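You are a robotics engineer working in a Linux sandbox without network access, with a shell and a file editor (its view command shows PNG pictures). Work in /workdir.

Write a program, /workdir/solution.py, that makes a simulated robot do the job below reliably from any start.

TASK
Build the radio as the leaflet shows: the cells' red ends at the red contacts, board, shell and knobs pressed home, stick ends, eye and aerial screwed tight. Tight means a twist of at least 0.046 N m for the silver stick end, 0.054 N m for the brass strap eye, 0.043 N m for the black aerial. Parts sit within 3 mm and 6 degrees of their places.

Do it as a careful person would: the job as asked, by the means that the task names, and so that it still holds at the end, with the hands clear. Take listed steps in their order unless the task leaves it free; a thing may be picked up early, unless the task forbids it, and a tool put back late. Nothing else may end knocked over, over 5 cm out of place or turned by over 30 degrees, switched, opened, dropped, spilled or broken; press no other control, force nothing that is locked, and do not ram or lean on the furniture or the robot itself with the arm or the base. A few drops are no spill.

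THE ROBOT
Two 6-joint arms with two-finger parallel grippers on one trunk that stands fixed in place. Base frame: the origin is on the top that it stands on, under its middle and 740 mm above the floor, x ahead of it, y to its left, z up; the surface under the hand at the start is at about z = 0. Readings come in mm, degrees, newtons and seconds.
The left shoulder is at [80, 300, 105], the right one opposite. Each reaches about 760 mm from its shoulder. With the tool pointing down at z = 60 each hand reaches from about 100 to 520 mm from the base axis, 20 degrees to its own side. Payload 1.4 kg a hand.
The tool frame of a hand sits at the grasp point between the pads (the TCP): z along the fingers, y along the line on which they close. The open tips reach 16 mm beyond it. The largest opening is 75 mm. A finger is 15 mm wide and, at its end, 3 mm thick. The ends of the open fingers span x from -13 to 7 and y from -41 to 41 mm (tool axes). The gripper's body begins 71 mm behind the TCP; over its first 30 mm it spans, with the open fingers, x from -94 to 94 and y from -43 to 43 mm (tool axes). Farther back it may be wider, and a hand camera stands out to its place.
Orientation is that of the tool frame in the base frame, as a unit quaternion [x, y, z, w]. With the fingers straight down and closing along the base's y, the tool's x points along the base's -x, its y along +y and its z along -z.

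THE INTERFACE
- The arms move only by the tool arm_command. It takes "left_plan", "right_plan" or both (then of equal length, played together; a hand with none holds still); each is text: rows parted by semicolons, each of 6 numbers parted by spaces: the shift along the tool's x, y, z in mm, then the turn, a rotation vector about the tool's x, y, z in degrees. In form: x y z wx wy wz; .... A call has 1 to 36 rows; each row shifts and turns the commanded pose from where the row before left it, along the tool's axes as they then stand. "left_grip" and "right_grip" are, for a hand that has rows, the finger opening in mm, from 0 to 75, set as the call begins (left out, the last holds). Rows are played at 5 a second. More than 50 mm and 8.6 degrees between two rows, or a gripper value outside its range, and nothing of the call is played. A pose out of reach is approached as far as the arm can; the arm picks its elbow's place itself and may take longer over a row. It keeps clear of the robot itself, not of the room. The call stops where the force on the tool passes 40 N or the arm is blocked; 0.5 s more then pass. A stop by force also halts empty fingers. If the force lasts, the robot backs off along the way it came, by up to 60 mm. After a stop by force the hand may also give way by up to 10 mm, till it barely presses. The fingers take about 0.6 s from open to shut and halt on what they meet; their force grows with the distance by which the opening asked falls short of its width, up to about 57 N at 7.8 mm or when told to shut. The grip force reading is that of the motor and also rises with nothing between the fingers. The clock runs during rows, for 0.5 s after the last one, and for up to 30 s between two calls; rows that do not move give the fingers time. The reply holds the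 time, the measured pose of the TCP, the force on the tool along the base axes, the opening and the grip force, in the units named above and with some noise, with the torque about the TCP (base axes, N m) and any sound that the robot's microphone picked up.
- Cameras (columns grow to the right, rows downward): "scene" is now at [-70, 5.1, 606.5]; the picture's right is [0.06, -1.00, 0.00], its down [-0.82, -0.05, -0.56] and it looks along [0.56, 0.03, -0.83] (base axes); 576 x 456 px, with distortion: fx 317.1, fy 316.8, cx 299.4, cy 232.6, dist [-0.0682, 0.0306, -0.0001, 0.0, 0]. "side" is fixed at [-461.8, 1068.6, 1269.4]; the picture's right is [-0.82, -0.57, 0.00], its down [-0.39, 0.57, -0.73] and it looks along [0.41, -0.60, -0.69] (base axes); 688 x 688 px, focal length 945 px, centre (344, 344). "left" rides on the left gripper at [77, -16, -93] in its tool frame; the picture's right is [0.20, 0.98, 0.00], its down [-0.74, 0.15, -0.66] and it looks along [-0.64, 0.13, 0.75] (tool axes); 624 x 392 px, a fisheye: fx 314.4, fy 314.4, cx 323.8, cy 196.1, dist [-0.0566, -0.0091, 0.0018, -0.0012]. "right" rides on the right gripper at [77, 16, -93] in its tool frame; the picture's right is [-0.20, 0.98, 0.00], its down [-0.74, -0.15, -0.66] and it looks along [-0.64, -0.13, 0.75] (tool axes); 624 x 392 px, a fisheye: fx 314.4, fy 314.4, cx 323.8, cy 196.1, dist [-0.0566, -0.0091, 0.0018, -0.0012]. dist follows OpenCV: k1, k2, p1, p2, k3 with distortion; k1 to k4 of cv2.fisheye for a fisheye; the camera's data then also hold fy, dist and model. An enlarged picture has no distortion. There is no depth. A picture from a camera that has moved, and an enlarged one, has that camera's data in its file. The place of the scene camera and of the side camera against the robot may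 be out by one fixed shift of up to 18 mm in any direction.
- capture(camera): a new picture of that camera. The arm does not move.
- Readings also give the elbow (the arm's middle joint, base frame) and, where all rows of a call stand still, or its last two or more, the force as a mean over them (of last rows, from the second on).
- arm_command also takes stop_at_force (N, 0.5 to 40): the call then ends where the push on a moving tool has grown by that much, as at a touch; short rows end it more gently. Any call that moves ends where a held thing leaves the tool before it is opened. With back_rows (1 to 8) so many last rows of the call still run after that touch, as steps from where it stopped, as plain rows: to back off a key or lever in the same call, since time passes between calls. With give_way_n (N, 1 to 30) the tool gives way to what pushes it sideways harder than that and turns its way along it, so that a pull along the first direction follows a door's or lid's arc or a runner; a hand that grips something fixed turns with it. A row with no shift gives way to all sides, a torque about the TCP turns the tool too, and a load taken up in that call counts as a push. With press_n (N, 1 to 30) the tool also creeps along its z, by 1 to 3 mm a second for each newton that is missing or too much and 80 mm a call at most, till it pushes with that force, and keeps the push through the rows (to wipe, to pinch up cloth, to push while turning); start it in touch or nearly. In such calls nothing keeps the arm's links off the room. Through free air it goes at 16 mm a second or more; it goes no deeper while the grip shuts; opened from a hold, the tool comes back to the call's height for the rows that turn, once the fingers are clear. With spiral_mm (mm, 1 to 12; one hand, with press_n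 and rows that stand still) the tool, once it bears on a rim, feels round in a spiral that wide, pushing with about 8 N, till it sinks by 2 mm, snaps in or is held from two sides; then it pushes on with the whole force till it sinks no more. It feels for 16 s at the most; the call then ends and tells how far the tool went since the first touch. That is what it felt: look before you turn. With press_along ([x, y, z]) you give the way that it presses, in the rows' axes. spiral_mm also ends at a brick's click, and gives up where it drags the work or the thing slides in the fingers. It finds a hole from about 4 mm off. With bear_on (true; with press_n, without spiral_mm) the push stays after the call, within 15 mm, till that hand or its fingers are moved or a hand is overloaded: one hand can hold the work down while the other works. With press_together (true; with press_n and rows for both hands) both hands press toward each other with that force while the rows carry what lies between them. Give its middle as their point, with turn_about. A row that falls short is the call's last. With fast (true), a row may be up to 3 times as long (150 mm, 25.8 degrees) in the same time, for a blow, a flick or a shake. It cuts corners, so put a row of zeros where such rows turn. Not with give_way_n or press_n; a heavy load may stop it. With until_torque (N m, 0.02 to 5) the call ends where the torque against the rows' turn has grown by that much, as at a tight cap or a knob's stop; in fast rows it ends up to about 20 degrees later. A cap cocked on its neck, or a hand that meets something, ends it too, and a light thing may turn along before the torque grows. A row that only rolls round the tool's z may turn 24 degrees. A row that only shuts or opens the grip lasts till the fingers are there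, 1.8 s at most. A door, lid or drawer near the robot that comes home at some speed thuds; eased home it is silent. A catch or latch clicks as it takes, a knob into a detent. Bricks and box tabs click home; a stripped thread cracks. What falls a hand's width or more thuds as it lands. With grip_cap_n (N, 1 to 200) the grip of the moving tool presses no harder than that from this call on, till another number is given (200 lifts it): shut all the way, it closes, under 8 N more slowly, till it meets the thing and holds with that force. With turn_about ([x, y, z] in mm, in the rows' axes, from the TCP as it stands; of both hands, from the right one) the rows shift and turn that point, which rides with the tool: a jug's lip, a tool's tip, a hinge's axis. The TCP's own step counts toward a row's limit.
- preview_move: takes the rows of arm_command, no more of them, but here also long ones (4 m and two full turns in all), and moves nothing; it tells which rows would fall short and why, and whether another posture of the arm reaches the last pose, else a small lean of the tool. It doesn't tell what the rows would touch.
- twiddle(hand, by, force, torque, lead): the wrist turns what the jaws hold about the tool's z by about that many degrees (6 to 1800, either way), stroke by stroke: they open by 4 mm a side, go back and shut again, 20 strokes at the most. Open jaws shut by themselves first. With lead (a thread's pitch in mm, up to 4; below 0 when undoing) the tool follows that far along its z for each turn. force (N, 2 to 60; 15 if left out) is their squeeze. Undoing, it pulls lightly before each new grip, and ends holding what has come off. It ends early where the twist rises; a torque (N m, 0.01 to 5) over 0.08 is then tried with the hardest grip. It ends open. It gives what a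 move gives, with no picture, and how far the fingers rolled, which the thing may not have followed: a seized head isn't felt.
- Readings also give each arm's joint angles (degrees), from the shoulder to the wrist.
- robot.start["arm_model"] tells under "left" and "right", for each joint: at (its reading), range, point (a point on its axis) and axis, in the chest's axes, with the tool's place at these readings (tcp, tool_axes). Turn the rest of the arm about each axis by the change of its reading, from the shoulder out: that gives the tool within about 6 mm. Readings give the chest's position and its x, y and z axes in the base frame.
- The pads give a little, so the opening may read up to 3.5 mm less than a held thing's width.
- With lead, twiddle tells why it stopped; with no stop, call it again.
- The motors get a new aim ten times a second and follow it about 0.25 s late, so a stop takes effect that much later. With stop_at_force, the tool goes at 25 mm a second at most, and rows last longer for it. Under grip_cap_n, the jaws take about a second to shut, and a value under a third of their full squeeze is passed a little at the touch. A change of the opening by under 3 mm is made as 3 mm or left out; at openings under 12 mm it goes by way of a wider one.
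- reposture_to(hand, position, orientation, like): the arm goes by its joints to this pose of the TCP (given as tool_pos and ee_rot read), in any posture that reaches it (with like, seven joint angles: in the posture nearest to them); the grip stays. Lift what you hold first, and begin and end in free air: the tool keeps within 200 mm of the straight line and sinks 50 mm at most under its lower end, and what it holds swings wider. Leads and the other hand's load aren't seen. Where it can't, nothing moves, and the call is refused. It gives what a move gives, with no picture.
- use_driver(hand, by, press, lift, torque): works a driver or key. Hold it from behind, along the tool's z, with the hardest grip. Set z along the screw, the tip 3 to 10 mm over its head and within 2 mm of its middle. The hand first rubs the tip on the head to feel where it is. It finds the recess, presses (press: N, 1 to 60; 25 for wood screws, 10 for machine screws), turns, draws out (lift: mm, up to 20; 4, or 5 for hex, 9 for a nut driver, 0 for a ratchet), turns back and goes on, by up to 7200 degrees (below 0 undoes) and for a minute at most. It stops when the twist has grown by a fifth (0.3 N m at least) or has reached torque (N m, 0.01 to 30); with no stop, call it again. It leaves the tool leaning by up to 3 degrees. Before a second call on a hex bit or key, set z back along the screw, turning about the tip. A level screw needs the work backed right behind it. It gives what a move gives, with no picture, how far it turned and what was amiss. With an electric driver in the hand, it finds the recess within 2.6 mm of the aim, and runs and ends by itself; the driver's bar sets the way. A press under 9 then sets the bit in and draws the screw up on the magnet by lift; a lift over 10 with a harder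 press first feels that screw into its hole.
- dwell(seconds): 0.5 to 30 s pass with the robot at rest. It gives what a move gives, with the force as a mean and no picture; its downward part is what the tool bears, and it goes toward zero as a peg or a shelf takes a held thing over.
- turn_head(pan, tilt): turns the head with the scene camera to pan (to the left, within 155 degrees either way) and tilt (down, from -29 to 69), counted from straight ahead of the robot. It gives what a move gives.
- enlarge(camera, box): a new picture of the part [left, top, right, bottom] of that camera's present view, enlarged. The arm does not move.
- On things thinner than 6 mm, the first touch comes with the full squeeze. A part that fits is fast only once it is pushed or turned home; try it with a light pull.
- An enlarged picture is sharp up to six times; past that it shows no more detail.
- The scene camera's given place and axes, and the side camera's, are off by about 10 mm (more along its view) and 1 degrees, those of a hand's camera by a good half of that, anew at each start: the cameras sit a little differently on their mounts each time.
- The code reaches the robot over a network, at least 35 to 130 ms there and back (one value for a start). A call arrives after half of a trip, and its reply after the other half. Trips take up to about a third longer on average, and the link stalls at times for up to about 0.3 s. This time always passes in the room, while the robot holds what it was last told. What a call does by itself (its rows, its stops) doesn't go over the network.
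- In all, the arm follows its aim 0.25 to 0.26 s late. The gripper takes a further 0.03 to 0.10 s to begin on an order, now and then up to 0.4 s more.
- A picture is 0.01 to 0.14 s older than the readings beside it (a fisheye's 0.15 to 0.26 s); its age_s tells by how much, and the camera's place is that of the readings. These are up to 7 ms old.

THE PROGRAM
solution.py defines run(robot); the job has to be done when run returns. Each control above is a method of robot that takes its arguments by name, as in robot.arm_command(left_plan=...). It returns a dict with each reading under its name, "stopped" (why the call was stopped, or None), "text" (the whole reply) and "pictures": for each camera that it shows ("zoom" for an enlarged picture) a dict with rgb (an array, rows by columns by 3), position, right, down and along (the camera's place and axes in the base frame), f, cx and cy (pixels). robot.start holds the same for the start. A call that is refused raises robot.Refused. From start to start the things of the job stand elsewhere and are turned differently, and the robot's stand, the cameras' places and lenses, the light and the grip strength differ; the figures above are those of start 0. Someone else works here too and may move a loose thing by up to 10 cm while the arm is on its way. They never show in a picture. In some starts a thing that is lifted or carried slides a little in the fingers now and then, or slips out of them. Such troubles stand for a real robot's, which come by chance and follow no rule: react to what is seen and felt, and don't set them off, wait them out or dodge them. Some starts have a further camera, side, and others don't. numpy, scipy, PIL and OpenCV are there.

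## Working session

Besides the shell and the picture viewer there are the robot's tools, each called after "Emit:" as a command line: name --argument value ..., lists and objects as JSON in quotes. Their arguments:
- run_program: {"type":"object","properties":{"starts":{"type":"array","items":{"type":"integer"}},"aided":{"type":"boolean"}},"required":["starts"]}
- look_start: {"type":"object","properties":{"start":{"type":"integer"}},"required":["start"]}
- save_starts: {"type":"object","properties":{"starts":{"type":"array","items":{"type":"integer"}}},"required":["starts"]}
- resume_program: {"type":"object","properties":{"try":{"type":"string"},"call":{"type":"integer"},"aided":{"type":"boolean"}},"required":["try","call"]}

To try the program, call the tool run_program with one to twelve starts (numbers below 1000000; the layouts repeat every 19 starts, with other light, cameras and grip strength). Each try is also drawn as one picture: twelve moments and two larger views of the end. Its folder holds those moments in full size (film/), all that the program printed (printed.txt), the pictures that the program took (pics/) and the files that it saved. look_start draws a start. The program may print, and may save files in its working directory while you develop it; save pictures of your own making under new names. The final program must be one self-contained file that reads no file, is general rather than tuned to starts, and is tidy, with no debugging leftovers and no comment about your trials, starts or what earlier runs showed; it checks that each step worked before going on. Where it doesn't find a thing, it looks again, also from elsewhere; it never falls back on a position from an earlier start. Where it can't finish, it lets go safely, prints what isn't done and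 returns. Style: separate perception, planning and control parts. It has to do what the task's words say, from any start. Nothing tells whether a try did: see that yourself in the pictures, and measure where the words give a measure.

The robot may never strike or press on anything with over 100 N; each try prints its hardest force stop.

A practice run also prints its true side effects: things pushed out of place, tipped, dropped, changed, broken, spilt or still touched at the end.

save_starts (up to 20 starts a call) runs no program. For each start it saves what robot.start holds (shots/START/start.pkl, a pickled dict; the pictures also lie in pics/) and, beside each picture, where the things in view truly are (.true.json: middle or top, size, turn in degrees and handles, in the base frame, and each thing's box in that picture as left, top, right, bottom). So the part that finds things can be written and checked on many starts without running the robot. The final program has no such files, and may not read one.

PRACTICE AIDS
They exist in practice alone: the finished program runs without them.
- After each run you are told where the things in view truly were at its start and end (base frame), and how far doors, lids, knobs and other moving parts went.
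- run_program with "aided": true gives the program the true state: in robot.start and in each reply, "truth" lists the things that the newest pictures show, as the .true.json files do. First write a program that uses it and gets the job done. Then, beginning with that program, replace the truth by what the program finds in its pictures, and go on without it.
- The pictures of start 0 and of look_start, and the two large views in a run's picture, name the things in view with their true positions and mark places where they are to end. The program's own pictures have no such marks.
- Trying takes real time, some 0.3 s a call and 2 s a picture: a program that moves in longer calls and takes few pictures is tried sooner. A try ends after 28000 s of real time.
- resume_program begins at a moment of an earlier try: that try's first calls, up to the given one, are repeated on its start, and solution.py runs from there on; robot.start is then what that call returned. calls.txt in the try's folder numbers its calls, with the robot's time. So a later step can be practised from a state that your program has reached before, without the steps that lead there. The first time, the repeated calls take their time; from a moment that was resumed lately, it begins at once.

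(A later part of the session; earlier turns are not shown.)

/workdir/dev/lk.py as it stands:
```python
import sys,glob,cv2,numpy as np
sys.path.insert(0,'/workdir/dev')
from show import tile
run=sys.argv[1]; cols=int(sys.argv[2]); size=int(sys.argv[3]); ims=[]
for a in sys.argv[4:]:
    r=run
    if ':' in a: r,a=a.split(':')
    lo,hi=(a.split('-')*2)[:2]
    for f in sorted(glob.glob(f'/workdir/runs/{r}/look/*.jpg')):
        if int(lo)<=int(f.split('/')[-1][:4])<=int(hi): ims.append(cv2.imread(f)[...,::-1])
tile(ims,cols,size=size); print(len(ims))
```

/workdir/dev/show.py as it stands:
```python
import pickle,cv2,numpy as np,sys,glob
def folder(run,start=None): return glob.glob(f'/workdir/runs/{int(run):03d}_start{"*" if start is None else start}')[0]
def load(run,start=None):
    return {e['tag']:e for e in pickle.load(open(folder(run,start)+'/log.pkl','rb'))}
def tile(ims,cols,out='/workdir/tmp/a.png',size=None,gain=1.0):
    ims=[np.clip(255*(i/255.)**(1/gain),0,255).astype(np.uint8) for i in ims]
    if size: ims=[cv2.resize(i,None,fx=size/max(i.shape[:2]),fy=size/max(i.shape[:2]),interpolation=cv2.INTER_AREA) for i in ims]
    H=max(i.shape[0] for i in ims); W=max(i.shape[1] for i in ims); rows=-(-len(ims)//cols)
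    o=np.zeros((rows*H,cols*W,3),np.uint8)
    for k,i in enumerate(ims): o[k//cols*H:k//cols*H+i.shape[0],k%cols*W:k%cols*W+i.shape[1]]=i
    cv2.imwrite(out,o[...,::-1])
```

```bash
cd /workdir; cat dev/tr.sh; W=230 dev/tr.sh 019_start19 48 86; echo; W=230 dev/tr.sh 019_start39 155 192
```

```text
#!/bin/bash
# tr.sh RUNDIR FROM TO [all]
awk -v a=$2 -v b=$3 '{n=substr($0,2,4)+0} n>=a && n<=b' runs/$1/trace.txt | sed -E 's/ ?\|? ?stops so far: [0-9]+, the hardest at [0-9]+ N//; s/\(the readings are from after the stop\); the commanded pose is now the measured one//g; s/\| stopped in row.*//' | grep -v "\] *park$" | { if [ -z "$4" ]; then grep -v " \. . arm_com [0-9]*  \[[^]]*\] F \[[^]]*\] w [0-9.]* [-0-9.]* *$" | grep -v "{'[a-z]*_grip': [0-9.]*} \[[^]]*\] F \[[^]]*\] w [0-9.]* [-0-9.]* *$"; else cat; fi; } | sed 's/np.float64//; s/array//; s/  */ /g' | cut -c1-${W:-230}
[ 49 116.9] radio fit 0.72 [ 1.11 0.71 -0.18 -0.13 0.04 -0.14]
[ 49 116.9] cal [ 0.26 0.31 -0.33 -1.18 2.17 2.62 0. 0.04 0.05 0.38 1.05 0.3 -0.72 -0.05 -3.96 0.01 -0.4 0.05 -4.76 -0.34 -1.81 0.05 -1.05 0. ] radio [265.34 88. 8. ] -90.34
[ 49 116.9] resid [0.64 0.48 0.39 0.06 0.09 0.08]
[ 49 116.9] survey
[ 51 123.7] true radio [265. 90. 8.] est [265.34 88. 8. ]
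[ 51 123.7] line_up strap eye 0
[ 51 123.7] leg left slant 0 last True cost 6.3 take [311. 223. 27.] put [254. 88. 64.] q [ 25. 9. 119. 54. 92. -47.]
[ 53 130.7] saw strap eye 0.75 [311.4 222.3 20.3] up [0. 0. 1.] vs truth [ 0.2 -0.4 -0.7]
[ 53 130.7] leg left slant 0 last True cost 5.4 take [311. 222. 27.] put [254. 88. 64.] q [ 26. 7. 122. 53. 92. -61.]
[ 55 133.0] saw strap eye 0.75 [311.5 222.1 20.3] up [-0. 0. 1.] vs truth [ 0.4 -0.6 -0.7]
[ 55 133.0] leg left slant 0 last True cost 5.3 take [311. 222. 27.] put [254. 88. 64.] q [ 25. 9. 119. 53. 92. -46.]
[ 57 134.9] saw strap eye 0.72 [311.7 223.4 20.4] up [-0. 0. 1.] vs truth [ 0.6 0.7 -0.6]
[ 57 134.9] leg left slant 0 last True cost 5.6 take [312. 223. 27.] put [254. 88. 64.] q [ 27. 2. 127. 53. 92. -90.]
[ 59 137.5] saw strap eye 0.73 [311.2 221.8 20.3] up [-0. -0. 1.] vs truth [ 0. -1. -0.7]
[ 59 137.5] leg left slant 0 last True cost 5.3 take [311. 222. 27.] put [254. 88. 64.] q [ 25. 9. 119. 54. 92. -47.]
[ 61 140.2] saw strap eye 0.75 [311.8 223.1 20.3] up [-0. 0. 1.] vs truth [ 0.6 0.4 -0.7]
[ 61 140.2] leg left slant 0 last True cost 7.2 take [312. 223. 27.] put [254. 88. 64.] q [ 23. 10. 117. 54. 92. -33.]
[ 63 142.2] saw strap eye 0.69 [311.5 223.5 20.4] up [ 0. -0.01 1. ] vs truth [ 0.3 0.8 -0.6]
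[ 63 142.2] leg left slant 0 last True cost 5.4 take [311. 224. 27.] put [254. 88. 64.] q [ 26. 7. 122. 53. 91. -62.]
[ 65 144.5] saw strap eye 0.79 [311.1 221.8 20.4] up [ 0. -0. 1.] vs truth [-0.1 -1. -0.6]
[ 65 144.5] leg left slant 0 last True cost 5.3 take [311. 222. 27.] put [254. 88. 64.] q [ 25. 9. 119. 54. 92. -46.]
[ 67 146.3] saw strap eye 0.74 [311.6 223.4 20.3] up [0. 0. 1.] vs truth [ 0.5 0.7 -0.7]
[ 67 146.3] SETBACK line_up the hand does not come to rest over the strap eye
[ 67 146.3] survey
[ 69 154.2] line_up strap eye 0
[ 69 154.2] leg left slant 0 last True cost 6.6 take [312. 223. 27.] put [254. 88. 64.] q [ 27. 2. 127. 53. 92. -90.]
[ 71 162.1] saw strap eye 0.73 [311.2 222. 20.3] up [-0. -0. 1.] vs truth [ 0.1 -0.8 -0.7]
[ 71 162.1] leg left slant 0 last True cost 5.3 take [311. 222. 27.] put [254. 88. 64.] q [ 25. 9. 119. 54. 92. -48.]
[ 73 164.7] saw strap eye 0.75 [311.7 223.2 20.3] up [ 0. -0. 1.] vs truth [ 0.6 0.5 -0.7]
[ 73 164.7] leg left slant 0 last True cost 7.2 take [312. 223. 27.] put [254. 88. 64.] q [ 23. 10. 117. 54. 92. -33.]
[ 75 166.7] saw strap eye 0.65 [311.8 223.7 20.4] up [ 0. -0. 1.] vs truth [ 0.6 1. -0.6]
[ 75 166.7] leg left slant 0 last True cost 5.6 take [312. 224. 27.] put [254. 88. 64.] q [ 26. 2. 127. 53. 91. -90.]
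[ 77 169.6] saw strap eye 0.73 [311.1 221.7 20.4] up [ 0. -0. 1.] vs truth [-0.1 -1. -0.6]
[ 77 169.6] leg left slant 0 last True cost 5.3 take [311. 222. 27.] put [254. 88. 64.] q [ 25. 9. 119. 54. 92. -47.]
[ 79 172.2] saw strap eye 0.77 [311.6 223.5 20.3] up [0. 0. 1.] vs truth [ 0.4 0.8 -0.7]
[ 79 172.2] leg left slant 0 last True cost 5.6 take [312. 224. 27.] put [254. 88. 64.] q [ 27. 2. 127. 53. 92. -90.]
[ 81 174.9] saw strap eye 0.69 [311.2 221.5 20.4] up [0. 0. 1.] vs truth [ 0.1 -1.3 -0.6]
[ 81 174.9] leg left slant 0 last True cost 5.3 take [311. 221. 27.] put [254. 88. 64.] q [ 25. 9. 119. 54. 92. -47.]
[ 83 178.4] saw strap eye 0.76 [311.4 223.4 20.3] up [-0. -0. 1.] vs truth [ 0.3 0.6 -0.7]
[ 83 178.4] leg left slant 0 last True cost 5.3 take [311. 223. 27.] put [254. 88. 64.] q [ 26. 7. 122. 53. 92. -61.]
[ 85 180.4] saw strap eye 0.74 [311.2 221.7 20.4] up [ 0. -0. 1.] vs truth [ 0.1 -1. -0.6]
[ 85 180.4] SETBACK line_up the hand does not come to rest over the strap eye
[ 85 180.4] survey

[ 157 339.9] radio seen off by [-0.93 -1.07 0.16] [-0.06 0.06 -1.21]
[ 157 339.9] check strap eye (([ 0.11, 0.05, 0.67, 0.48, -0.55, -0.24]), (0.6449629729966935)) seat vs truth [ 0. -0. -0.8]
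[ 157 339.9] line_up knob 0
[ 157 339.9] leg left slant 0 last True cost 2.2 take [230. 252. 28.] put [388. 184. 66.] q [ 1. -16. 143. 61. 89. 87.]
[ 159 343.7] saw knob 0.74 [230.4 252.3 16. ] up [0. 0. 1.] vs truth [0.3 0.6 0. ]
[ 159 343.7] leg left slant 0 last True cost 0.9 take [230. 252. 28.] put [388. 184. 66.] q [ 21. -6. 135. 59. 89. -30.]
[ 161 349.5] saw knob 0.81 [230.5 250.7 16. ] up [0. 0. 1.] vs truth [ 0.4 -1. 0. ]
[ 161 349.5] leg left slant 0 last True cost 1.3 take [230. 251. 28.] put [388. 184. 66.] q [ 2. -19. 144. 62. 89. 98.]
[ 163 355.2] saw knob 0.72 [229.9 252.6 16. ] up [ 0. -0. 1.] vs truth [-0.1 0.9 0. ]
[ 163 355.2] leg left slant 0 last True cost 0.9 take [230. 253. 28.] put [388. 184. 66.] q [ 21. -6. 135. 59. 89. -31.]
[ 165 360.9] saw knob 0.84 [230.3 250.7 16. ] up [ 0. -0. 1.] vs truth [ 0.2 -1. 0. ]
[ 165 360.9] leg left slant 0 last True cost 1.3 take [230. 251. 28.] put [388. 184. 66.] q [ 1. -18. 144. 62. 89. 98.]
[ 167 366.6] saw knob 0.73 [230.3 252.4 16.1] up [-0. -0. 1.] vs truth [0.3 0.7 0.1]
[ 167 366.6] leg left slant 0 last True cost 0.9 take [230. 252. 28.] put [388. 184. 66.] q [ 21. -6. 135. 59. 89. -30.]
[ 169 372.3] saw knob 0.87 [230.4 250.8 16. ] up [ 0. -0. 1.] vs truth [ 0.3 -0.9 0. ]
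[ 169 372.3] leg left slant 0 last True cost 1.3 take [230. 251. 28.] put [388. 184. 66.] q [ 2. -19. 145. 62. 89. 103.]
[ 171 378.2] saw knob 0.72 [230.2 252.4 16. ] up [ 0. -0. 1.] vs truth [0.1 0.7 0. ]
[ 171 378.2] leg left slant 0 last True cost 0.9 take [230. 252. 28.] put [388. 184. 66.] q [ 4. -9. 137. 59. 89. 47.]
[ 173 381.1] saw knob 0.73 [230.6 251.3 16. ] up [ 0. -0. 1.] vs truth [ 0.6 -0.4 0. ]
[ 173 381.1] SETBACK line_up the hand does not come to rest over the knob
[ 173 381.1] survey
[ 175 386.9] line_up knob 0
[ 175 386.9] leg left slant 0 last True cost 2.2 take [231. 251. 28.] put [388. 184. 66.] q [ 1. -17. 143. 61. 89. 89.]
[ 177 391.0] saw knob 0.77 [230.1 252.2 16. ] up [-0. -0. 1.] vs truth [0. 0.5 0. ]
[ 177 391.0] leg left slant 0 last True cost 0.9 take [230. 252. 28.] put [388. 184. 66.] q [ 4. -9. 137. 59. 89. 47.]
[ 179 393.5] saw knob 0.72 [230.6 251.7 16. ] up [ 0. -0. 1.] vs truth [ 0.5 -0. 0. ]
[ 179 393.5] leg left slant 0 last True cost 1.2 take [231. 252. 28.] put [388. 184. 66.] q [ 1. -17. 143. 61. 89. 90.]
[ 181 395.9] saw knob 0.77 [229.9 252.7 16. ] up [-0. -0. 1.] vs truth [-0.1 1. 0. ]
[ 181 395.9] leg left slant 0 last True cost 0.9 take [230. 253. 28.] put [388. 184. 66.] q [ 4. -9. 137. 59. 89. 47.]
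[ 183 398.5] saw knob 0.73 [230.6 251.2 16. ] up [ 0. -0. 1.] vs truth [ 0.5 -0.5 0. ]
[ 183 398.5] leg left slant 0 last True cost 1.2 take [231. 251. 28.] put [388. 184. 66.] q [ 1. -17. 143. 62. 89. 92.]
[ 185 401.0] saw knob 0.74 [229.8 252.3 16. ] up [-0. -0. 1.] vs truth [-0.2 0.6 0. ]
[ 185 401.0] leg left slant 0 last True cost 0.9 take [230. 252. 28.] put [388. 184. 66.] q [ 4. -9. 137. 59. 89. 49.]
[ 187 403.5] saw knob 0.74 [230.5 251.3 16.1] up [ 0. -0. 1.] vs truth [ 0.5 -0.4 0.1]
[ 187 403.5] leg left slant 0 last True cost 1.3 take [230. 251. 28.] put [388. 184. 66.] q [ 1. -18. 143. 61. 89. 93.]
[ 189 406.0] saw knob 0.76 [229.9 252.1 16. ] up [ 0. -0. 1.] vs truth [-0.2 0.4 0. ]
[ 189 406.0] leg left slant 0 last True cost 1.0 take [230. 252. 28.] put [388. 184. 66.] q [ 3. -10. 138. 59. 89. 51.]
[ 191 408.5] saw knob 0.71 [230.5 251.4 16. ] up [ 0.01 -0. 1. ] vs truth [ 0.5 -0.3 0. ]
[ 191 408.5] SETBACK line_up the hand does not come to rest over the knob
[ 191 408.5] survey
```

```bash
cd /workdir; W=230 dev/tr.sh 019_start27 46 62; echo; W=230 dev/tr.sh 019_start32 46 62; export PYTHONPATH=$PYTHONPATH:/workdir/dev; python dev/lk.py 019_start19 4 380 50-70 019_start27:51 019_start32:52 019_start39:157-170
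```

```text
[ 47 103.2] radio fit 0.72 [-0.17 -0.8 0.18 0.12 -0.13 0.16]
[ 47 103.2] cal [ -0.58 0.23 0.02 1.04 -1.43 -0.98 -0. 0.04 0.06 0.36 1.07 0.31 -6.94 0.25 -12.7 0.03 0.45 -0.41 8.56 1.21 -1.58 -0.23 -0.97 -0. ] radio [317.14 140.97 8. ] -90.05
[ 47 103.2] resid [0.36 0.19 0.32 0.05 0.08 0.09]
[ 47 103.2] survey
[ 49 111.7] true radio [315. 140. 8.] est [317.14 140.97 8. ]
[ 49 111.7] line_up strap eye 0
[ 49 111.7] leg left slant 90 last False cost 49.4 take [399. 298. 28.] put [431. 274. 28.] q [ 6. 25. 98. 61. 88. -60.]
[ 51 121.6] SETBACK line_up the strap eye is not where it was
[ 51 121.6] survey
[ 53 130.1] line_up strap eye 0
[ 53 130.1] leg left slant 108 last False cost 51.8 take [453. 278. 29.] put [432. 270. 29.] q [ 3. 25. 97. 44. 92. 10.]
[ 55 137.6] saw strap eye 0.6 [461.4 277.9 15.9] up [ 0.71 0.71 -0. ] vs truth [-1.9 -2. -0.1]
[ 55 137.6] leg left slant 90 last False cost 42.7 take [460. 284. 28.] put [431. 274. 28.] q [-4. 33. 87. 65. 88. 93.]
[ 57 144.9] saw strap eye 0.48 [462.9 278.7 15.9] up [-0. 1. -0.] vs truth [-0.3 -1.2 -0.1]
[ 57 144.9] leg left slant 90 last False cost 40.2 take [462. 285. 28.] put [431. 274. 28.] q [-4. 33. 86. 65. 88. 93.]
[ 57 144.9] take strap eye
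[ 61 154.2] . l arm_com 1 {'grip_cap_n': 45.0, 'left_grip': 0.0} [461.16 283.51 27.99] F [-0.2, -0.5, 1.9] w 14.8 42.5 
[ 62 154.2] held strap eye 0.35 moved [-0.56 0.07 -0.02] [-0.05 -0.09 0.01] vs truth [-0. -2.2 -1.2]

[ 47 101.2] radio fit 0.81 [ 0.68 1. -0.12 0.05 -0.08 -0.13]
[ 47 101.2] cal [-0.35 0.49 -0.37 -0.13 -0.57 -1.75 0. 0.03 0.06 0.28 1.14 0.26 2.15 1.09 7.46 -0.05 -0.05 -0.56 0.04 0.32 -1.84 -0.12 -1.02 -0. ] radio [315.83 138.92 8. ] -90.07
[ 47 101.2] resid [0.46 0.21 0.28 0.1 0.06 0.06]
[ 47 101.2] survey
[ 50 112.1] true radio [315. 140. 8.] est [315.83 138.92 8. ]
[ 50 112.1] line_up strap eye 0
[ 50 112.1] leg left slant 90 last False cost 49.1 take [365. 314. 28.] put [155. 86. 20.] q [ 5. 15. 111. 56. 91. -68.]
[ 52 121.5] SETBACK line_up the strap eye is not where it was
[ 52 121.5] survey
[ 54 129.8] line_up strap eye 0
[ 54 129.8] leg left slant 90 last False cost 49.2 take [429. 336. 28.] put [155. 86. 20.] q [ 2. 25. 97. 59. 91. -88.]
[ 56 139.3] saw strap eye 0.63 [428.5 341.6 16.2] up [ 1. 0. -0.02] vs truth [-0.6 -0.2 0.2]
[ 56 139.3] leg left slant 90 last False cost 42.2 take [422. 341. 29.] put [439. 436. 28.] q [-5. 35. 83. 65. 91. -5.]
[ 58 146.1] saw strap eye 0.8 [427.9 342.6 16.1] up [ 0.59 0.81 -0. ] vs truth [-1.2 0.8 0.1]
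[ 58 146.1] leg left slant 90 last False cost 39.7 take [422. 342. 29.] put [439. 436. 28.] q [-6. 34. 84. 64. 91. -5.]
[ 58 146.1] take strap eye
[ 62 156.3] . l arm_com 1 {'grip_cap_n': 45.0, 'left_grip': 0.0} [422. 342.64 27.15] F [-3.4, 0.0, -0.5] w 14.8 37.6 
17
```

```bash
cd /workdir; W=200 dev/tr.sh 019_start55 150 188; echo; W=200 dev/tr.sh 019_start39 222 236 all
```

```text
[ 153 336.0] . l arm_com 1 {'grip_cap_n': 45.0, 'left_grip': 0.0} [243.61 264.9 27.6 ] F [-0.2, 0.4, -0.7] w 15.6 35.4 
[ 154 336.0] held knob 0.88 moved [-0.42 0.55 -0.01] [0.04 0.18 0. ] vs truth [ 0.7 -0.6 -0.6]
[ 155 337.6] insert 0
[ 156 340.5] aim 0
[ 157 340.5] held knob 0.85 moved [-0.06 -0.04 0.2 ] [-0.09 0.2 0. ] vs truth [-0.1 -1.3 -1.3]
[ 157 340.5] radio seen off by [-0.37 -1.6 -0.01] [-0.16 0.06 -1.19]
[ 160 344.6] held knob 0.81 moved [-0.05 -0.04 0.07] [-0.14 0.12 0. ] vs truth [ 0.8 0.3 -1.1]
[ 160 344.6] radio seen off by [ 0.7 -0.19 -0.07] [-0.03 0.05 -0.93]
[ 162 346.9] held knob 0.82 moved [-0.03 0.05 0.05] [-0.08 0.03 0. ] vs truth [ 1.1 -0.1 -1.1]
[ 162 346.9] radio seen off by [ 0.87 -0.39 -0.01] [ 0. 0.05 -0.91]
[ 164 349.2] held knob 0.83 moved [-0.04 0.01 0.06] [-0.08 -0.01 -0. ] vs truth [ 1.3 -0.4 -2.2]
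[ 164 349.2] radio seen off by [ 0.74 -0.25 -0.13] [-0.03 0.02 -0.9 ]
[ 164 349.2] enter
[ 165 350.9] . l arm_com 7 {'stop_at_force': 6} [367.32 184.81 74.23] F [-1.2, -0.5, -0.2] w 15.6 35.4 stopped in row 4 (left hand): the force on the tool changed by as much as was asked; the commande
[ 166 368.1] . l arm_com 2 {'press_n': 9, 'spiral_mm': 6} [365.53 180.01 72.93] F [4.6, 2.2, 11.4] w 15.6 35.0 the left tool went since the first touch: [-0.5, -1.1, 0.1]
[ 167 369.9] . l arm_com 6 {'press_n': 1.5} [360.1 166.93 70.45] F [-1.6, 1.4, 0.1] w 15.6 35.3 
[ 168 369.9] held knob 0.78 moved [0.01 0.09 0.02] [0.16 0.08 0. ] vs truth [ 0.8 -1.3 -2. ]
[ 168 369.9] radio seen off by [ 0.07 -2.19 -0.08] [-0.15 0.02 -1.07]
[ 168 369.9] fasten 0
[ 168 369.9] press_home
[ 169 372.0] . l arm_com 6 {'press_n': 10} [360.89 166.79 52.47] F [3.4, -2.4, 15.5] w 15.6 35.6 
[ 170 373.8] . l arm_com 6 {'press_n': 16} [360.69 166.7 52.26] F [2.0, -2.6, 16.5] w 15.6 35.4 
[ 171 375.5] . l arm_com 6 {'press_n': 23} [360.79 167.9 51.08] F [-0.5, -1.7, 23.3] w 15.6 35.1 
[ 172 377.3] . l arm_com 6 {'press_n': 30} [358.84 168.99 47.63] F [1.1, -2.4, 28.8] w 15.6 34.8 
[ 173 379.1] . l arm_com 6 {'press_n': 30} [358.34 169.2 46.02] F [1.0, -3.2, 30.5] w 15.6 35.3 
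[ 174 380.8] . l arm_com 6 {'press_n': 1.5} [360.98 167.99 53.18] F [-2.6, 2.0, 3.4] w 15.6 35.4 
[ 176 383.9] push_down knob
[ 178 387.8] . l arm_com 10 {'stop_at_force': 6} [367.91 185.27 78.05] F [-0.7, -0.2, 1.8] w 0.0 0.0 
[ 178 387.8] press_home
[ 179 389.6] . l arm_com 6 {'press_n': 10} [367.44 185.1 69.85] F [-1.1, -0.1, 8.4] w 0.0 0.1 
[ 180 391.3] . l arm_com 6 {'press_n': 16} [367.34 185.31 69.35] F [1.7, -1.6, 16.8] w 0.0 0.1 
[ 181 393.1] . l arm_com 6 {'press_n': 23} [366.24 185.71 68.15] F [1.1, -1.2, 23.1] w 0.0 0.1 
[ 182 394.9] . l arm_com 6 {'press_n': 30} [365.07 186.31 65.27] F [1.4, -2.6, 28.8] w 0.0 0.1 
[ 183 396.6] . l arm_com 6 {'press_n': 30} [364.88 186.21 63.57] F [1.3, -2.8, 30.7] w 0.0 0.1 
[ 184 398.4] . l arm_com 6 {'press_n': 1.5} [367.34 185.7 70.76] F [-3.4, 1.1, 3.8] w 0.0 0.1 
[ 186 400.2] radio seen off by [-0.06 -0.23 0.47] [-0.04 0.01 -0.77]
[ 186 400.2] check knob (([ 0.26, -0.12, 0.01, 0.71, 1.9 , 0. ]), (0.20807571386830712)) seat vs truth [19. 6. 34.3]
[ 186 400.2] line_up knob 1
[ 186 400.2] leg left slant 0 last True cost 1.3 take [286. 270. 28.] put [369. 97. 66.] q [ 6. 4. 123. 52. 89. 4.]
[ 188 402.9] saw knob 0.82 [286.2 270.5 16. ] up [0. 0. 1.] vs truth [0.2 0.3 0. ]
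[ 188 402.9] leg left slant 0 last True cost -2.2 take [286. 270. 28.] put [369. 97. 66.] q [ 6. 4. 123. 52. 89. 5.]
[ 188 402.9] take knob

[ 222 453.0] held knob 0.83 moved [-0.02 -0.02 -0.03] [ 0.06 -0.01 0. ] vs truth [ 0. 1.1 -2.9]
[ 222 453.0] radio seen off by [-0.56 -1.28 -0.4 ] [-0.19 -0.07 -0.9 ]
[ 223 455.3] . l arm_com 7 [388.76 95.82 75.97] F [-0.1, 0.5, 0.5] w 15.8 41.3 
[ 224 455.3] held knob 0.82 moved [-0.01 0.05 -0.01] [-0.02 -0.05 -0. ] vs truth [ 0.8 1. -2.2]
[ 224 455.3] radio seen off by [-0.38 -1.25 -0.4 ] [-0.19 -0.11 -0.92]
[ 225 457.6] . l arm_com 7 [389.79 96.56 77.32] F [-0.4, -0.1, 0.7] w 15.8 40.9 
[ 226 457.6] held knob 0.81 moved [-0.02 -0.02 0.04] [-0.04 -0.01 -0. ] vs truth [ 0.7 0.4 -2.2]
[ 226 457.6] radio seen off by [-0.43 -1.65 -0.4 ] [-0.2 -0.12 -0.92]
[ 226 457.6] enter
[ 227 459.4] . l arm_com 7 {'stop_at_force': 6} [388.96 95.79 72.32] F [-2.6, 1.6, 0.0] w 15.8 41.5 stopped in row 5 (left hand): the force on the tool changed by as much as was asked; the commanded p
[ 228 476.6] . l arm_com 2 {'press_n': 9, 'spiral_mm': 6} [386.09 99.25 69.48] F [3.5, -4.8, 3.9] w 15.8 41.4 the left tool went since the first touch: [-2.6, 0.2, -1.2]
[ 229 478.4] . l arm_com 6 {'press_n': 1.5} [385.89 99.24 69.07] F [1.8, -3.2, 2.5] w 15.8 41.7 
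[ 230 478.4] held knob 0.81 moved [0.02 0.06 0. ] [-0.02 0.17 0. ] vs truth [-0.8 3.5 -3.4]
[ 230 478.4] radio seen off by [-1.43 1.43 -1.18] [-0.35 0.49 -0.79]
[ 231 479.9] . l arm_com 3 [377.91 110.12 75.53] F [-1.0, 0.5, -0.7] w 15.8 41.3 
[ 231 479.9] SETBACK insert the left arm stopped short: out of reach
[ 232 481.3] . l arm_com 4 [377.29 110.68 94.78] F [0.5, -0.7, -2.0] w 15.8 41.6 
[ 232 481.3] set_down 1
[ 233 485.5] . l arm_com 13 [391.52 340.26 53.75] F [0.5, 0.2, 1.4] w 15.8 42.0 
[ 234 485.5] held knob 0.87 moved [ 0.02 -0.02 -0.14] [ 0. 0.02 -0. ] vs truth [ 2.7 -0.6 -2.2]
[ 235 487.5] . l arm_com 6 [390.31 340.68 30.55] F [-0.5, -0.4, 1.3] w 15.8 41.3 
[ 236 488.6] . l arm_com 3 [389.33 339.47 25.73] F [1.9, -0.2, -0.1] w 15.8 40.9 
```

```bash
cd /workdir; grep -h "held thing left\|slipped" runs/019*/trace.txt | cut -c1-260; grep -n "line_up radio module" runs/019_start{19,23}/trace.txt; grep -n "line_up aerial" runs/019_start{39,21}/trace.txt; for s in 19 21 23 27 28 32 39 55; do echo == $s; tail -n 12 runs/019_start$s/printed.txt | cut -c1-200; done
```

```text
[ 450  949.3]    . l arm_com 5 {'until_torque': 0.18} [317.98 143.47  67.24] F [0.1, 0.6, -0.6] M [0.0, 0.0, -0.02] roll 74.8 w 0.0 17.6 stopped in row 4 (left hand): the held thing left the tool; the commanded pose is now the measured one 
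[ 450  949.3]   SETBACK tighten the turn was stopped: stopped in row 4 (left hand): the held thing left the tool; the commanded pose is now the measured one
[ 450  949.3]  SETBACK fasten the turn was stopped: stopped in row 4 (left hand): the held thing left the tool; the commanded pose is now the measured one
[ 487 1037.8]   SETBACK aim the aerial has slipped out
[ 487 1037.8]  SETBACK insert the aerial has slipped out
[ 488 1039.1]    . l arm_com 27  [412.62 251.51 146.65] F [1.4, 0.5, 0.2] w 0.5 0.1 stopped in row 4 (left hand): the held thing left the tool; the commanded pose is now the measured one 
[ 488 1039.1]   SETBACK park the left arm stopped short: stopped in row 4 (left hand): the held thing left the tool; the commanded pose is now the measured one
[ 488 1039.1]  SETBACK survey the left arm stopped short: stopped in row 4 (left hand): the held thing left the tool; the commanded pose is now the measured one
    raise Setback(f'the {kind.name} has slipped out')
<run_path>.Setback: the aerial has slipped out
<run_path>.Setback: the left arm stopped short: stopped in row 4 (left hand): the held thing left the tool; the commanded pose is now the measured one
runs/019_start19/trace.txt:488:[ 310  714.3] line_up radio module 0
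runs/019_start23/trace.txt:650:[ 429 1049.8] line_up radio module 0
runs/019_start39/trace.txt:791:[ 478 1020.6] line_up aerial 0
runs/019_start21/trace.txt:609:[ 372  766.1] line_up aerial 0
== 19
  File "<string>", line 66, in dev_run
  File "solution.py", line 2303, in w
    try: return f(s, *a, **k)
                ~^^^^^^^^^^^^
  File "solution.py", line 2064, in set_down
    put = plan_put(part.kind, hand.T @ load.T, hand.arm, load.grasp, self.bench.seat_pose(part.kind, seat),
                   self.bench, self.barred)
  File "solution.py", line 1547, in plan_put
    raise Setback(f'the {kind.name} cannot be set down as it is held')
<run_path>.Setback: the aerial cannot be set down as it is held

real 1526 cpu 71
== 21
215 knob the knob does not go into its guides
278 knob the knob does not go into its guides
340 stick end no hand can get the stick end to its seat
342 stick end no hand can get the stick end to its seat
450 aerial the turn was stopped: stopped in row 4 (left hand): the held thing left the tool; the commanded pose is now the measured one
real 1722 cpu 72
== 23
172 knob the knob does not go into its guides
426 stick end the stick end does not get tight
real 1884 cpu 92
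== 27
51 strap eye the strap eye is not where it was
239 knob the knob does not go into its guides
292 knob the knob does not go into its guides
real 2343 cpu 91
== 28
  File "<string>", line 66, in dev_run
  File "solution.py", line 2303, in w
    try: return f(s, *a, **k)
                ~^^^^^^^^^^^^
  File "solution.py", line 2064, in set_down
    put = plan_put(part.kind, hand.T @ load.T, hand.arm, load.grasp, self.bench.seat_pose(part.kind, seat),
                   self.bench, self.barred)
  File "solution.py", line 1547, in plan_put
    raise Setback(f'the {kind.name} cannot be set down as it is held')
<run_path>.Setback: the strap eye cannot be set down as it is held

real 472 cpu 35
== 32
  File "<string>", line 66, in dev_run
  File "solution.py", line 2303, in w
    try: return f(s, *a, **k)
                ~^^^^^^^^^^^^
  File "solution.py", line 2064, in set_down
    put = plan_put(part.kind, hand.T @ load.T, hand.arm, load.grasp, self.bench.seat_pose(part.kind, seat),
                   self.bench, self.barred)
  File "solution.py", line 1547, in plan_put
    raise Setback(f'the {kind.name} cannot be set down as it is held')
<run_path>.Setback: the strap eye cannot be set down as it is held

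real 368 cpu 36
== 39
  File "<string>", line 21, in _survey
  File "solution.py", line 2303, in w
    try: return f(s, *a, **k)
                ~^^^^^^^^^^^^
  File "solution.py", line 1906, in park
    hand.follow(stretches[:-1] + [np.vstack([stretches[-1], between(ready, folded)])])
    ~~~~~~~~~~~^^^^^^^^^^^^^^^^^^^^^^^^^^^^^^^^^^^^^^^^^^^^^^^^^^^^^^^^^^^^^^^^^^^^^^^
  File "solution.py", line 1787, in follow
    raise Setback(f'the {self.arm.side} arm stopped short: {reply["stopped"] or "out of reach"}')
<run_path>.Setback: the left arm stopped short: stopped in row 4 (left hand): the held thing left the tool; the commanded pose is now the measured one

real 1744 cpu 79
== 55
real 1766 cpu 61
```

```bash
cd /workdir; W=200 dev/tr.sh 019_start39 478 490 all; echo; W=200 dev/tr.sh 019_start19 310 345; ls runs/019_start39; grep -c . runs/019_start39/calls.txt; head -c 1500 runs/019_start39/calls.txt
```

```text
[ 478 1020.6] radio seen off by [ 0.24 -2.01 0.34] [ 0.12 -0.05 -1. ]
[ 478 1020.6] check radio module (([-0.03, 0.74, 1.23, 0.12, 0.24, -0.05]), (0.8365405036635851)) seat vs truth [-1. 1. -0.4]
[ 478 1020.6] line_up aerial 0
[ 478 1020.6] leg left slant 15 last True cost 20.8 take [470. -9. 28.] put [385. 141. 67.] q [36. 60. 38. 74. 90. 3.]
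[ 479 1026.7] . l arm_com 25 {'left_grip': 38.0} [458.59 -1.61 73.41] F [4.1, -3.5, 0.9] w 38.0 0.0 
[ 480 1026.7] saw aerial 0.71 [467.6 -11.5 47.7] up [0. 0. 1.] vs truth [-5.3 -1.1 -0.3]
[ 480 1026.7] leg left slant 15 last True cost 19.6 take [465. -10. 28.] put [385. 141. 67.] q [37. 59. 41. 73. 90. 2.]
[ 480 1026.7] take aerial
[ 481 1029.1] . l arm_com 6 {'left_grip': 24.0} [460.69 -6.92 52.18] F [-2.7, 2.2, -1.0] w 24.0 0.1 
[ 482 1030.9] . l arm_com 6 [463.36 -8.99 32.23] F [-0.2, 0.0, 0.1] w 24.0 0.0 
[ 483 1032.2] . l arm_com 4 [465.11 -9.53 27.39] F [0.3, 0.1, 0.5] w 24.0 0.0 
[ 484 1033.4] . l arm_com 1 {'grip_cap_n': 45.0, 'left_grip': 0.0} [464.67 -10.04 27.14] F [2.8, -1.8, 2.9] w 12.2 38.9 
[ 485 1033.4] held aerial 0.8 moved [-5.21 0.2 1.5 ] [-0.6 -1.2 0. ] vs truth [-1. -4.2 -0.4]
[ 486 1035.2] . l arm_com 4 [463.63 -8.31 45.96] F [-0.9, 0.9, -1.9] w 12.2 39.4 
[ 486 1035.2] insert 0
[ 487 1037.8] . l arm_com 10 [380.72 141.42 94.11] F [-1.1, -0.1, -1.9] w 8.8 43.7 
[ 487 1037.8] aim 0
[ 487 1037.8] SETBACK aim the aerial has slipped out
[ 487 1037.8] SETBACK insert the aerial has slipped out
[ 487 1037.8] survey
[ 488 1039.1] . l arm_com 27 [412.62 251.51 146.65] F [1.4, 0.5, 0.2] w 0.5 0.1 stopped in row 4 (left hand): the held thing left the tool; the commanded pose is now the measured one 
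[ 488 1039.1] SETBACK park the left arm stopped short: stopped in row 4 (left hand): the held thing left the tool; the commanded pose is now the measured one
[ 488 1039.1] SETBACK survey the left arm stopped short: stopped in row 4 (left hand): the held thing left the tool; the commanded pose is now the measured one
[ 488 1039.1] Traceback (most recent call last):

[ 310 714.3] radio seen off by [-0.15 -0.99 0.69] [-0.11 -0.11 -0.34]
[ 310 714.3] check stick end (([-0.03, -0.04, -1.18, 0.15, 0.35, -0. ]), (0.8415673585931748)) seat vs truth [-0. 0. 1.3]
[ 310 714.3] line_up radio module 0
[ 310 714.3] leg right slant 15 last True cost 10.9 take [ 258. -325. 37.] put [320. 84. 41.] q [ -7. -12. 135. 56. 103. 75.]
[ 313 724.6] saw radio module 0.83 [ 258.1 -329.3 29.8] up [ 0.01 -0.01 1. ] vs truth [ 0.2 -1.4 -0.2]
[ 313 724.6] leg right slant 15 last True cost 7.5 take [ 258. -326. 37.] put [320. 84. 41.] q [ -6. -12. 135. 57. 104. 76.]
[ 313 724.6] take radio module
[ 317 731.2] . r arm_com 1 {'grip_cap_n': 45.0, 'right_grip': 0.0} [ 258.32 -326.44 36.87] F [0.2, 0.2, 3.8] w 25.0 44.4 
[ 318 731.2] held radio module 0.67 moved [-0.47 0.14 0.07] [0.65 0.02 0.35] vs truth [ 1.3 -1.2 0.7]
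[ 319 732.9] insert 0
[ 320 740.0] aim 0
[ 321 740.0] held radio module 0.65 moved [-0. 0.01 -0.04] [ 0.2 -0.09 0.47] vs truth [1.1 0.6 1.2]
[ 321 740.0] radio seen off by [ 0.38 -1.01 1.05] [-0.08 -0.01 -0.34]
[ 324 744.1] held radio module 0.39 moved [-0.02 -0.02 -0.05] [ 0.19 -0.05 0.77] vs truth [1.7 0.3 1.1]
[ 324 744.1] radio seen off by [ 1.2 -1.2 1.05] [-0.02 -0.02 -0.48]
[ 326 746.5] held radio module 0.39 moved [-0.01 0.02 -0.01] [0. 0.03 0.32] vs truth [1.8 0.7 1.3]
[ 326 746.5] radio seen off by [ 1.25 -1.29 1.14] [-0.03 0.02 -0.45]
[ 328 748.9] held radio module 0.49 moved [ 0.01 -0.01 0.02] [ 0.05 0.02 -0.02] vs truth [ 1. 0.6 -0.1]
[ 328 748.9] radio seen off by [ 0.98 -1.21 0.51] [-0.05 -0. -0.46]
[ 330 751.2] held radio module 0.39 moved [ 0. 0.03 -0. ] [ 0.05 -0.07 0.03] vs truth [1.6 0.8 0.3]
[ 330 751.2] radio seen off by [ 1.4 -0.84 1.05] [ 0.01 0.05 -0.42]
[ 332 753.6] held radio module 0.42 moved [-0.09 -0.01 -0.02] [-0.03 0.01 0.02] vs truth [1.2 0.3 1. ]
[ 332 753.6] radio seen off by [ 1.1 -1.16 0.84] [-0.04 0.04 -0.43]
[ 332 753.6] enter
[ 333 755.4] . r arm_com 6 {'stop_at_force': 6} [322.14 83.55 49.24] F [-0.2, 1.0, 0.3] w 25.0 44.5 stopped in row 3 (right hand): the force on the tool changed by as much as was asked; the commanded 
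[ 334 772.6] . r arm_com 2 {'press_n': 9, 'spiral_mm': 6} [325.13 78.82 48.68] F [1.7, 5.6, 6.5] w 25.0 44.9 the right tool went since the first touch: [1.9, -2.7, 0.6]
[ 335 774.4] . r arm_com 6 {'press_n': 1.5} [323.56 72.86 48.73] F [0.1, 2.0, 3.8] w 25.0 45.0 
[ 336 774.4] held radio module 0.33 moved [-0.19 -0.07 -0.1 ] [-0.3 -0.13 0.29] vs truth [ 1.6 -0.9 -0.3]
[ 336 774.4] radio seen off by [ 1.89 -2.75 -0.24] [ 0.04 -0.35 -0.54]
[ 337 776.0] aim 0
[ 338 776.0] held radio module 0.37 moved [-0.04 -0.06 0.03] [-0.22 -0.06 0.33] vs truth [1.6 0.5 0.2]
[ 338 776.0] radio seen off by [ 1.61 -1.82 0.26] [ 0.08 -0.2 -0.47]
[ 341 780.0] held radio module 0.41 moved [0. 0.01 0.04] [-0.11 0.14 -0.03] vs truth [ 1.3 -0. -0.1]
[ 341 780.0] radio seen off by [ 1.59 -1.93 0.09] [-0.09 -0.1 -0.46]
[ 343 782.4] held radio module 0.37 moved [ 0.02 0.02 -0.03] [-0.07 -0.06 -0.02] vs truth [0.9 0.3 0.3]
[ 343 782.4] radio seen off by [ 1.34 -1.28 0.76] [-0.07 -0. -0.44]
[ 345 784.9] held radio module 0.41 moved [ 0.03 -0.02 0.02] [ 0.07 0.01 -0.13] vs truth [2. 0.9 1.1]
[ 345 784.9] radio seen off by [ 1.53 -1.43 0.99] [-0.06 -0. -0.45]
cal.pkl
calls.txt
film
film.png
keep
look
pics
printed.txt
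solution.py
start.pkl
state
trace.txt
488
1 5.6 s arm_command
2 10.8 s arm_command
3 10.8 s enlarge
4 13.2 s enlarge
5 18.1 s arm_command
6 19.3 s arm_command
7 20.0 s arm_command
8 20.1 s enlarge
9 21.2 s arm_command
10 22.0 s arm_command
11 22.1 s enlarge
12 24.6 s arm_command
13 24.6 s enlarge
14 34.0 s arm_command
15 35.0 s arm_command
16 35.0 s enlarge
17 40.3 s arm_command
18 40.3 s enlarge
19 45.2 s arm_command
20 45.2 s enlarge
21 49.8 s arm_command
22 49.9 s enlarge
23 56.2 s arm_command
24 56.2 s enlarge
25 58.7 s arm_command
26 58.8 s enlarge
27 65.8 s arm_command
28 70.5 s arm_command
29 71.6 s arm_command
30 72.4 s arm_command
31 72.4 s enlarge
32 73.6 s arm_command
33 74.4 s arm_command
34 74.4 s enlarge
35 77.6 s arm_command
36 77.7 s enlarge
37 83.2 s arm_command
38 83.2 s enlarge
39 90.2 s arm_command
40 90.3 s enlarge
41 93.8 s arm_command
42 93.8 s enlarge
43 97.5 s arm_command
44 97.5 s enlarge
45 103.7 s arm_command
46 103.7 s enlarge
47 107.1 s arm_command
48 107.2 s enlarge
49 115.7 s arm_command
50 115.7 s capture
51 122.4 s arm_command
52 122.5 s enlarge
53 131.1 s arm_command
54 131.1 s enlarge
55 136.2 s arm_command
56 138.0 s arm_command
57 139.3 s arm_command
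58 141.3 s arm_command
59 142.4 s arm_command
60 142.5 s enlarge
61 144.0 s arm_command
62 148.5 s arm_command
63 148.5 s enlarge
64 150.5 s arm_command
65 151.9 s arm_command
66 152.8 s arm_command
67 154.6 s arm_command
68 158.5 s arm_command
69 158.6 s enlarge
70 161.3 s arm_command
71 161.4 s enlarge
72 164.0 s arm_command
73 165
```

```bash
cd /workdir; export PYTHONPATH=$PYTHONPATH:/workdir/dev; python dev/lk.py 019_start19 3 520 318 321 332 336 019_start39:485 019_start39:480
```

```text
6
```

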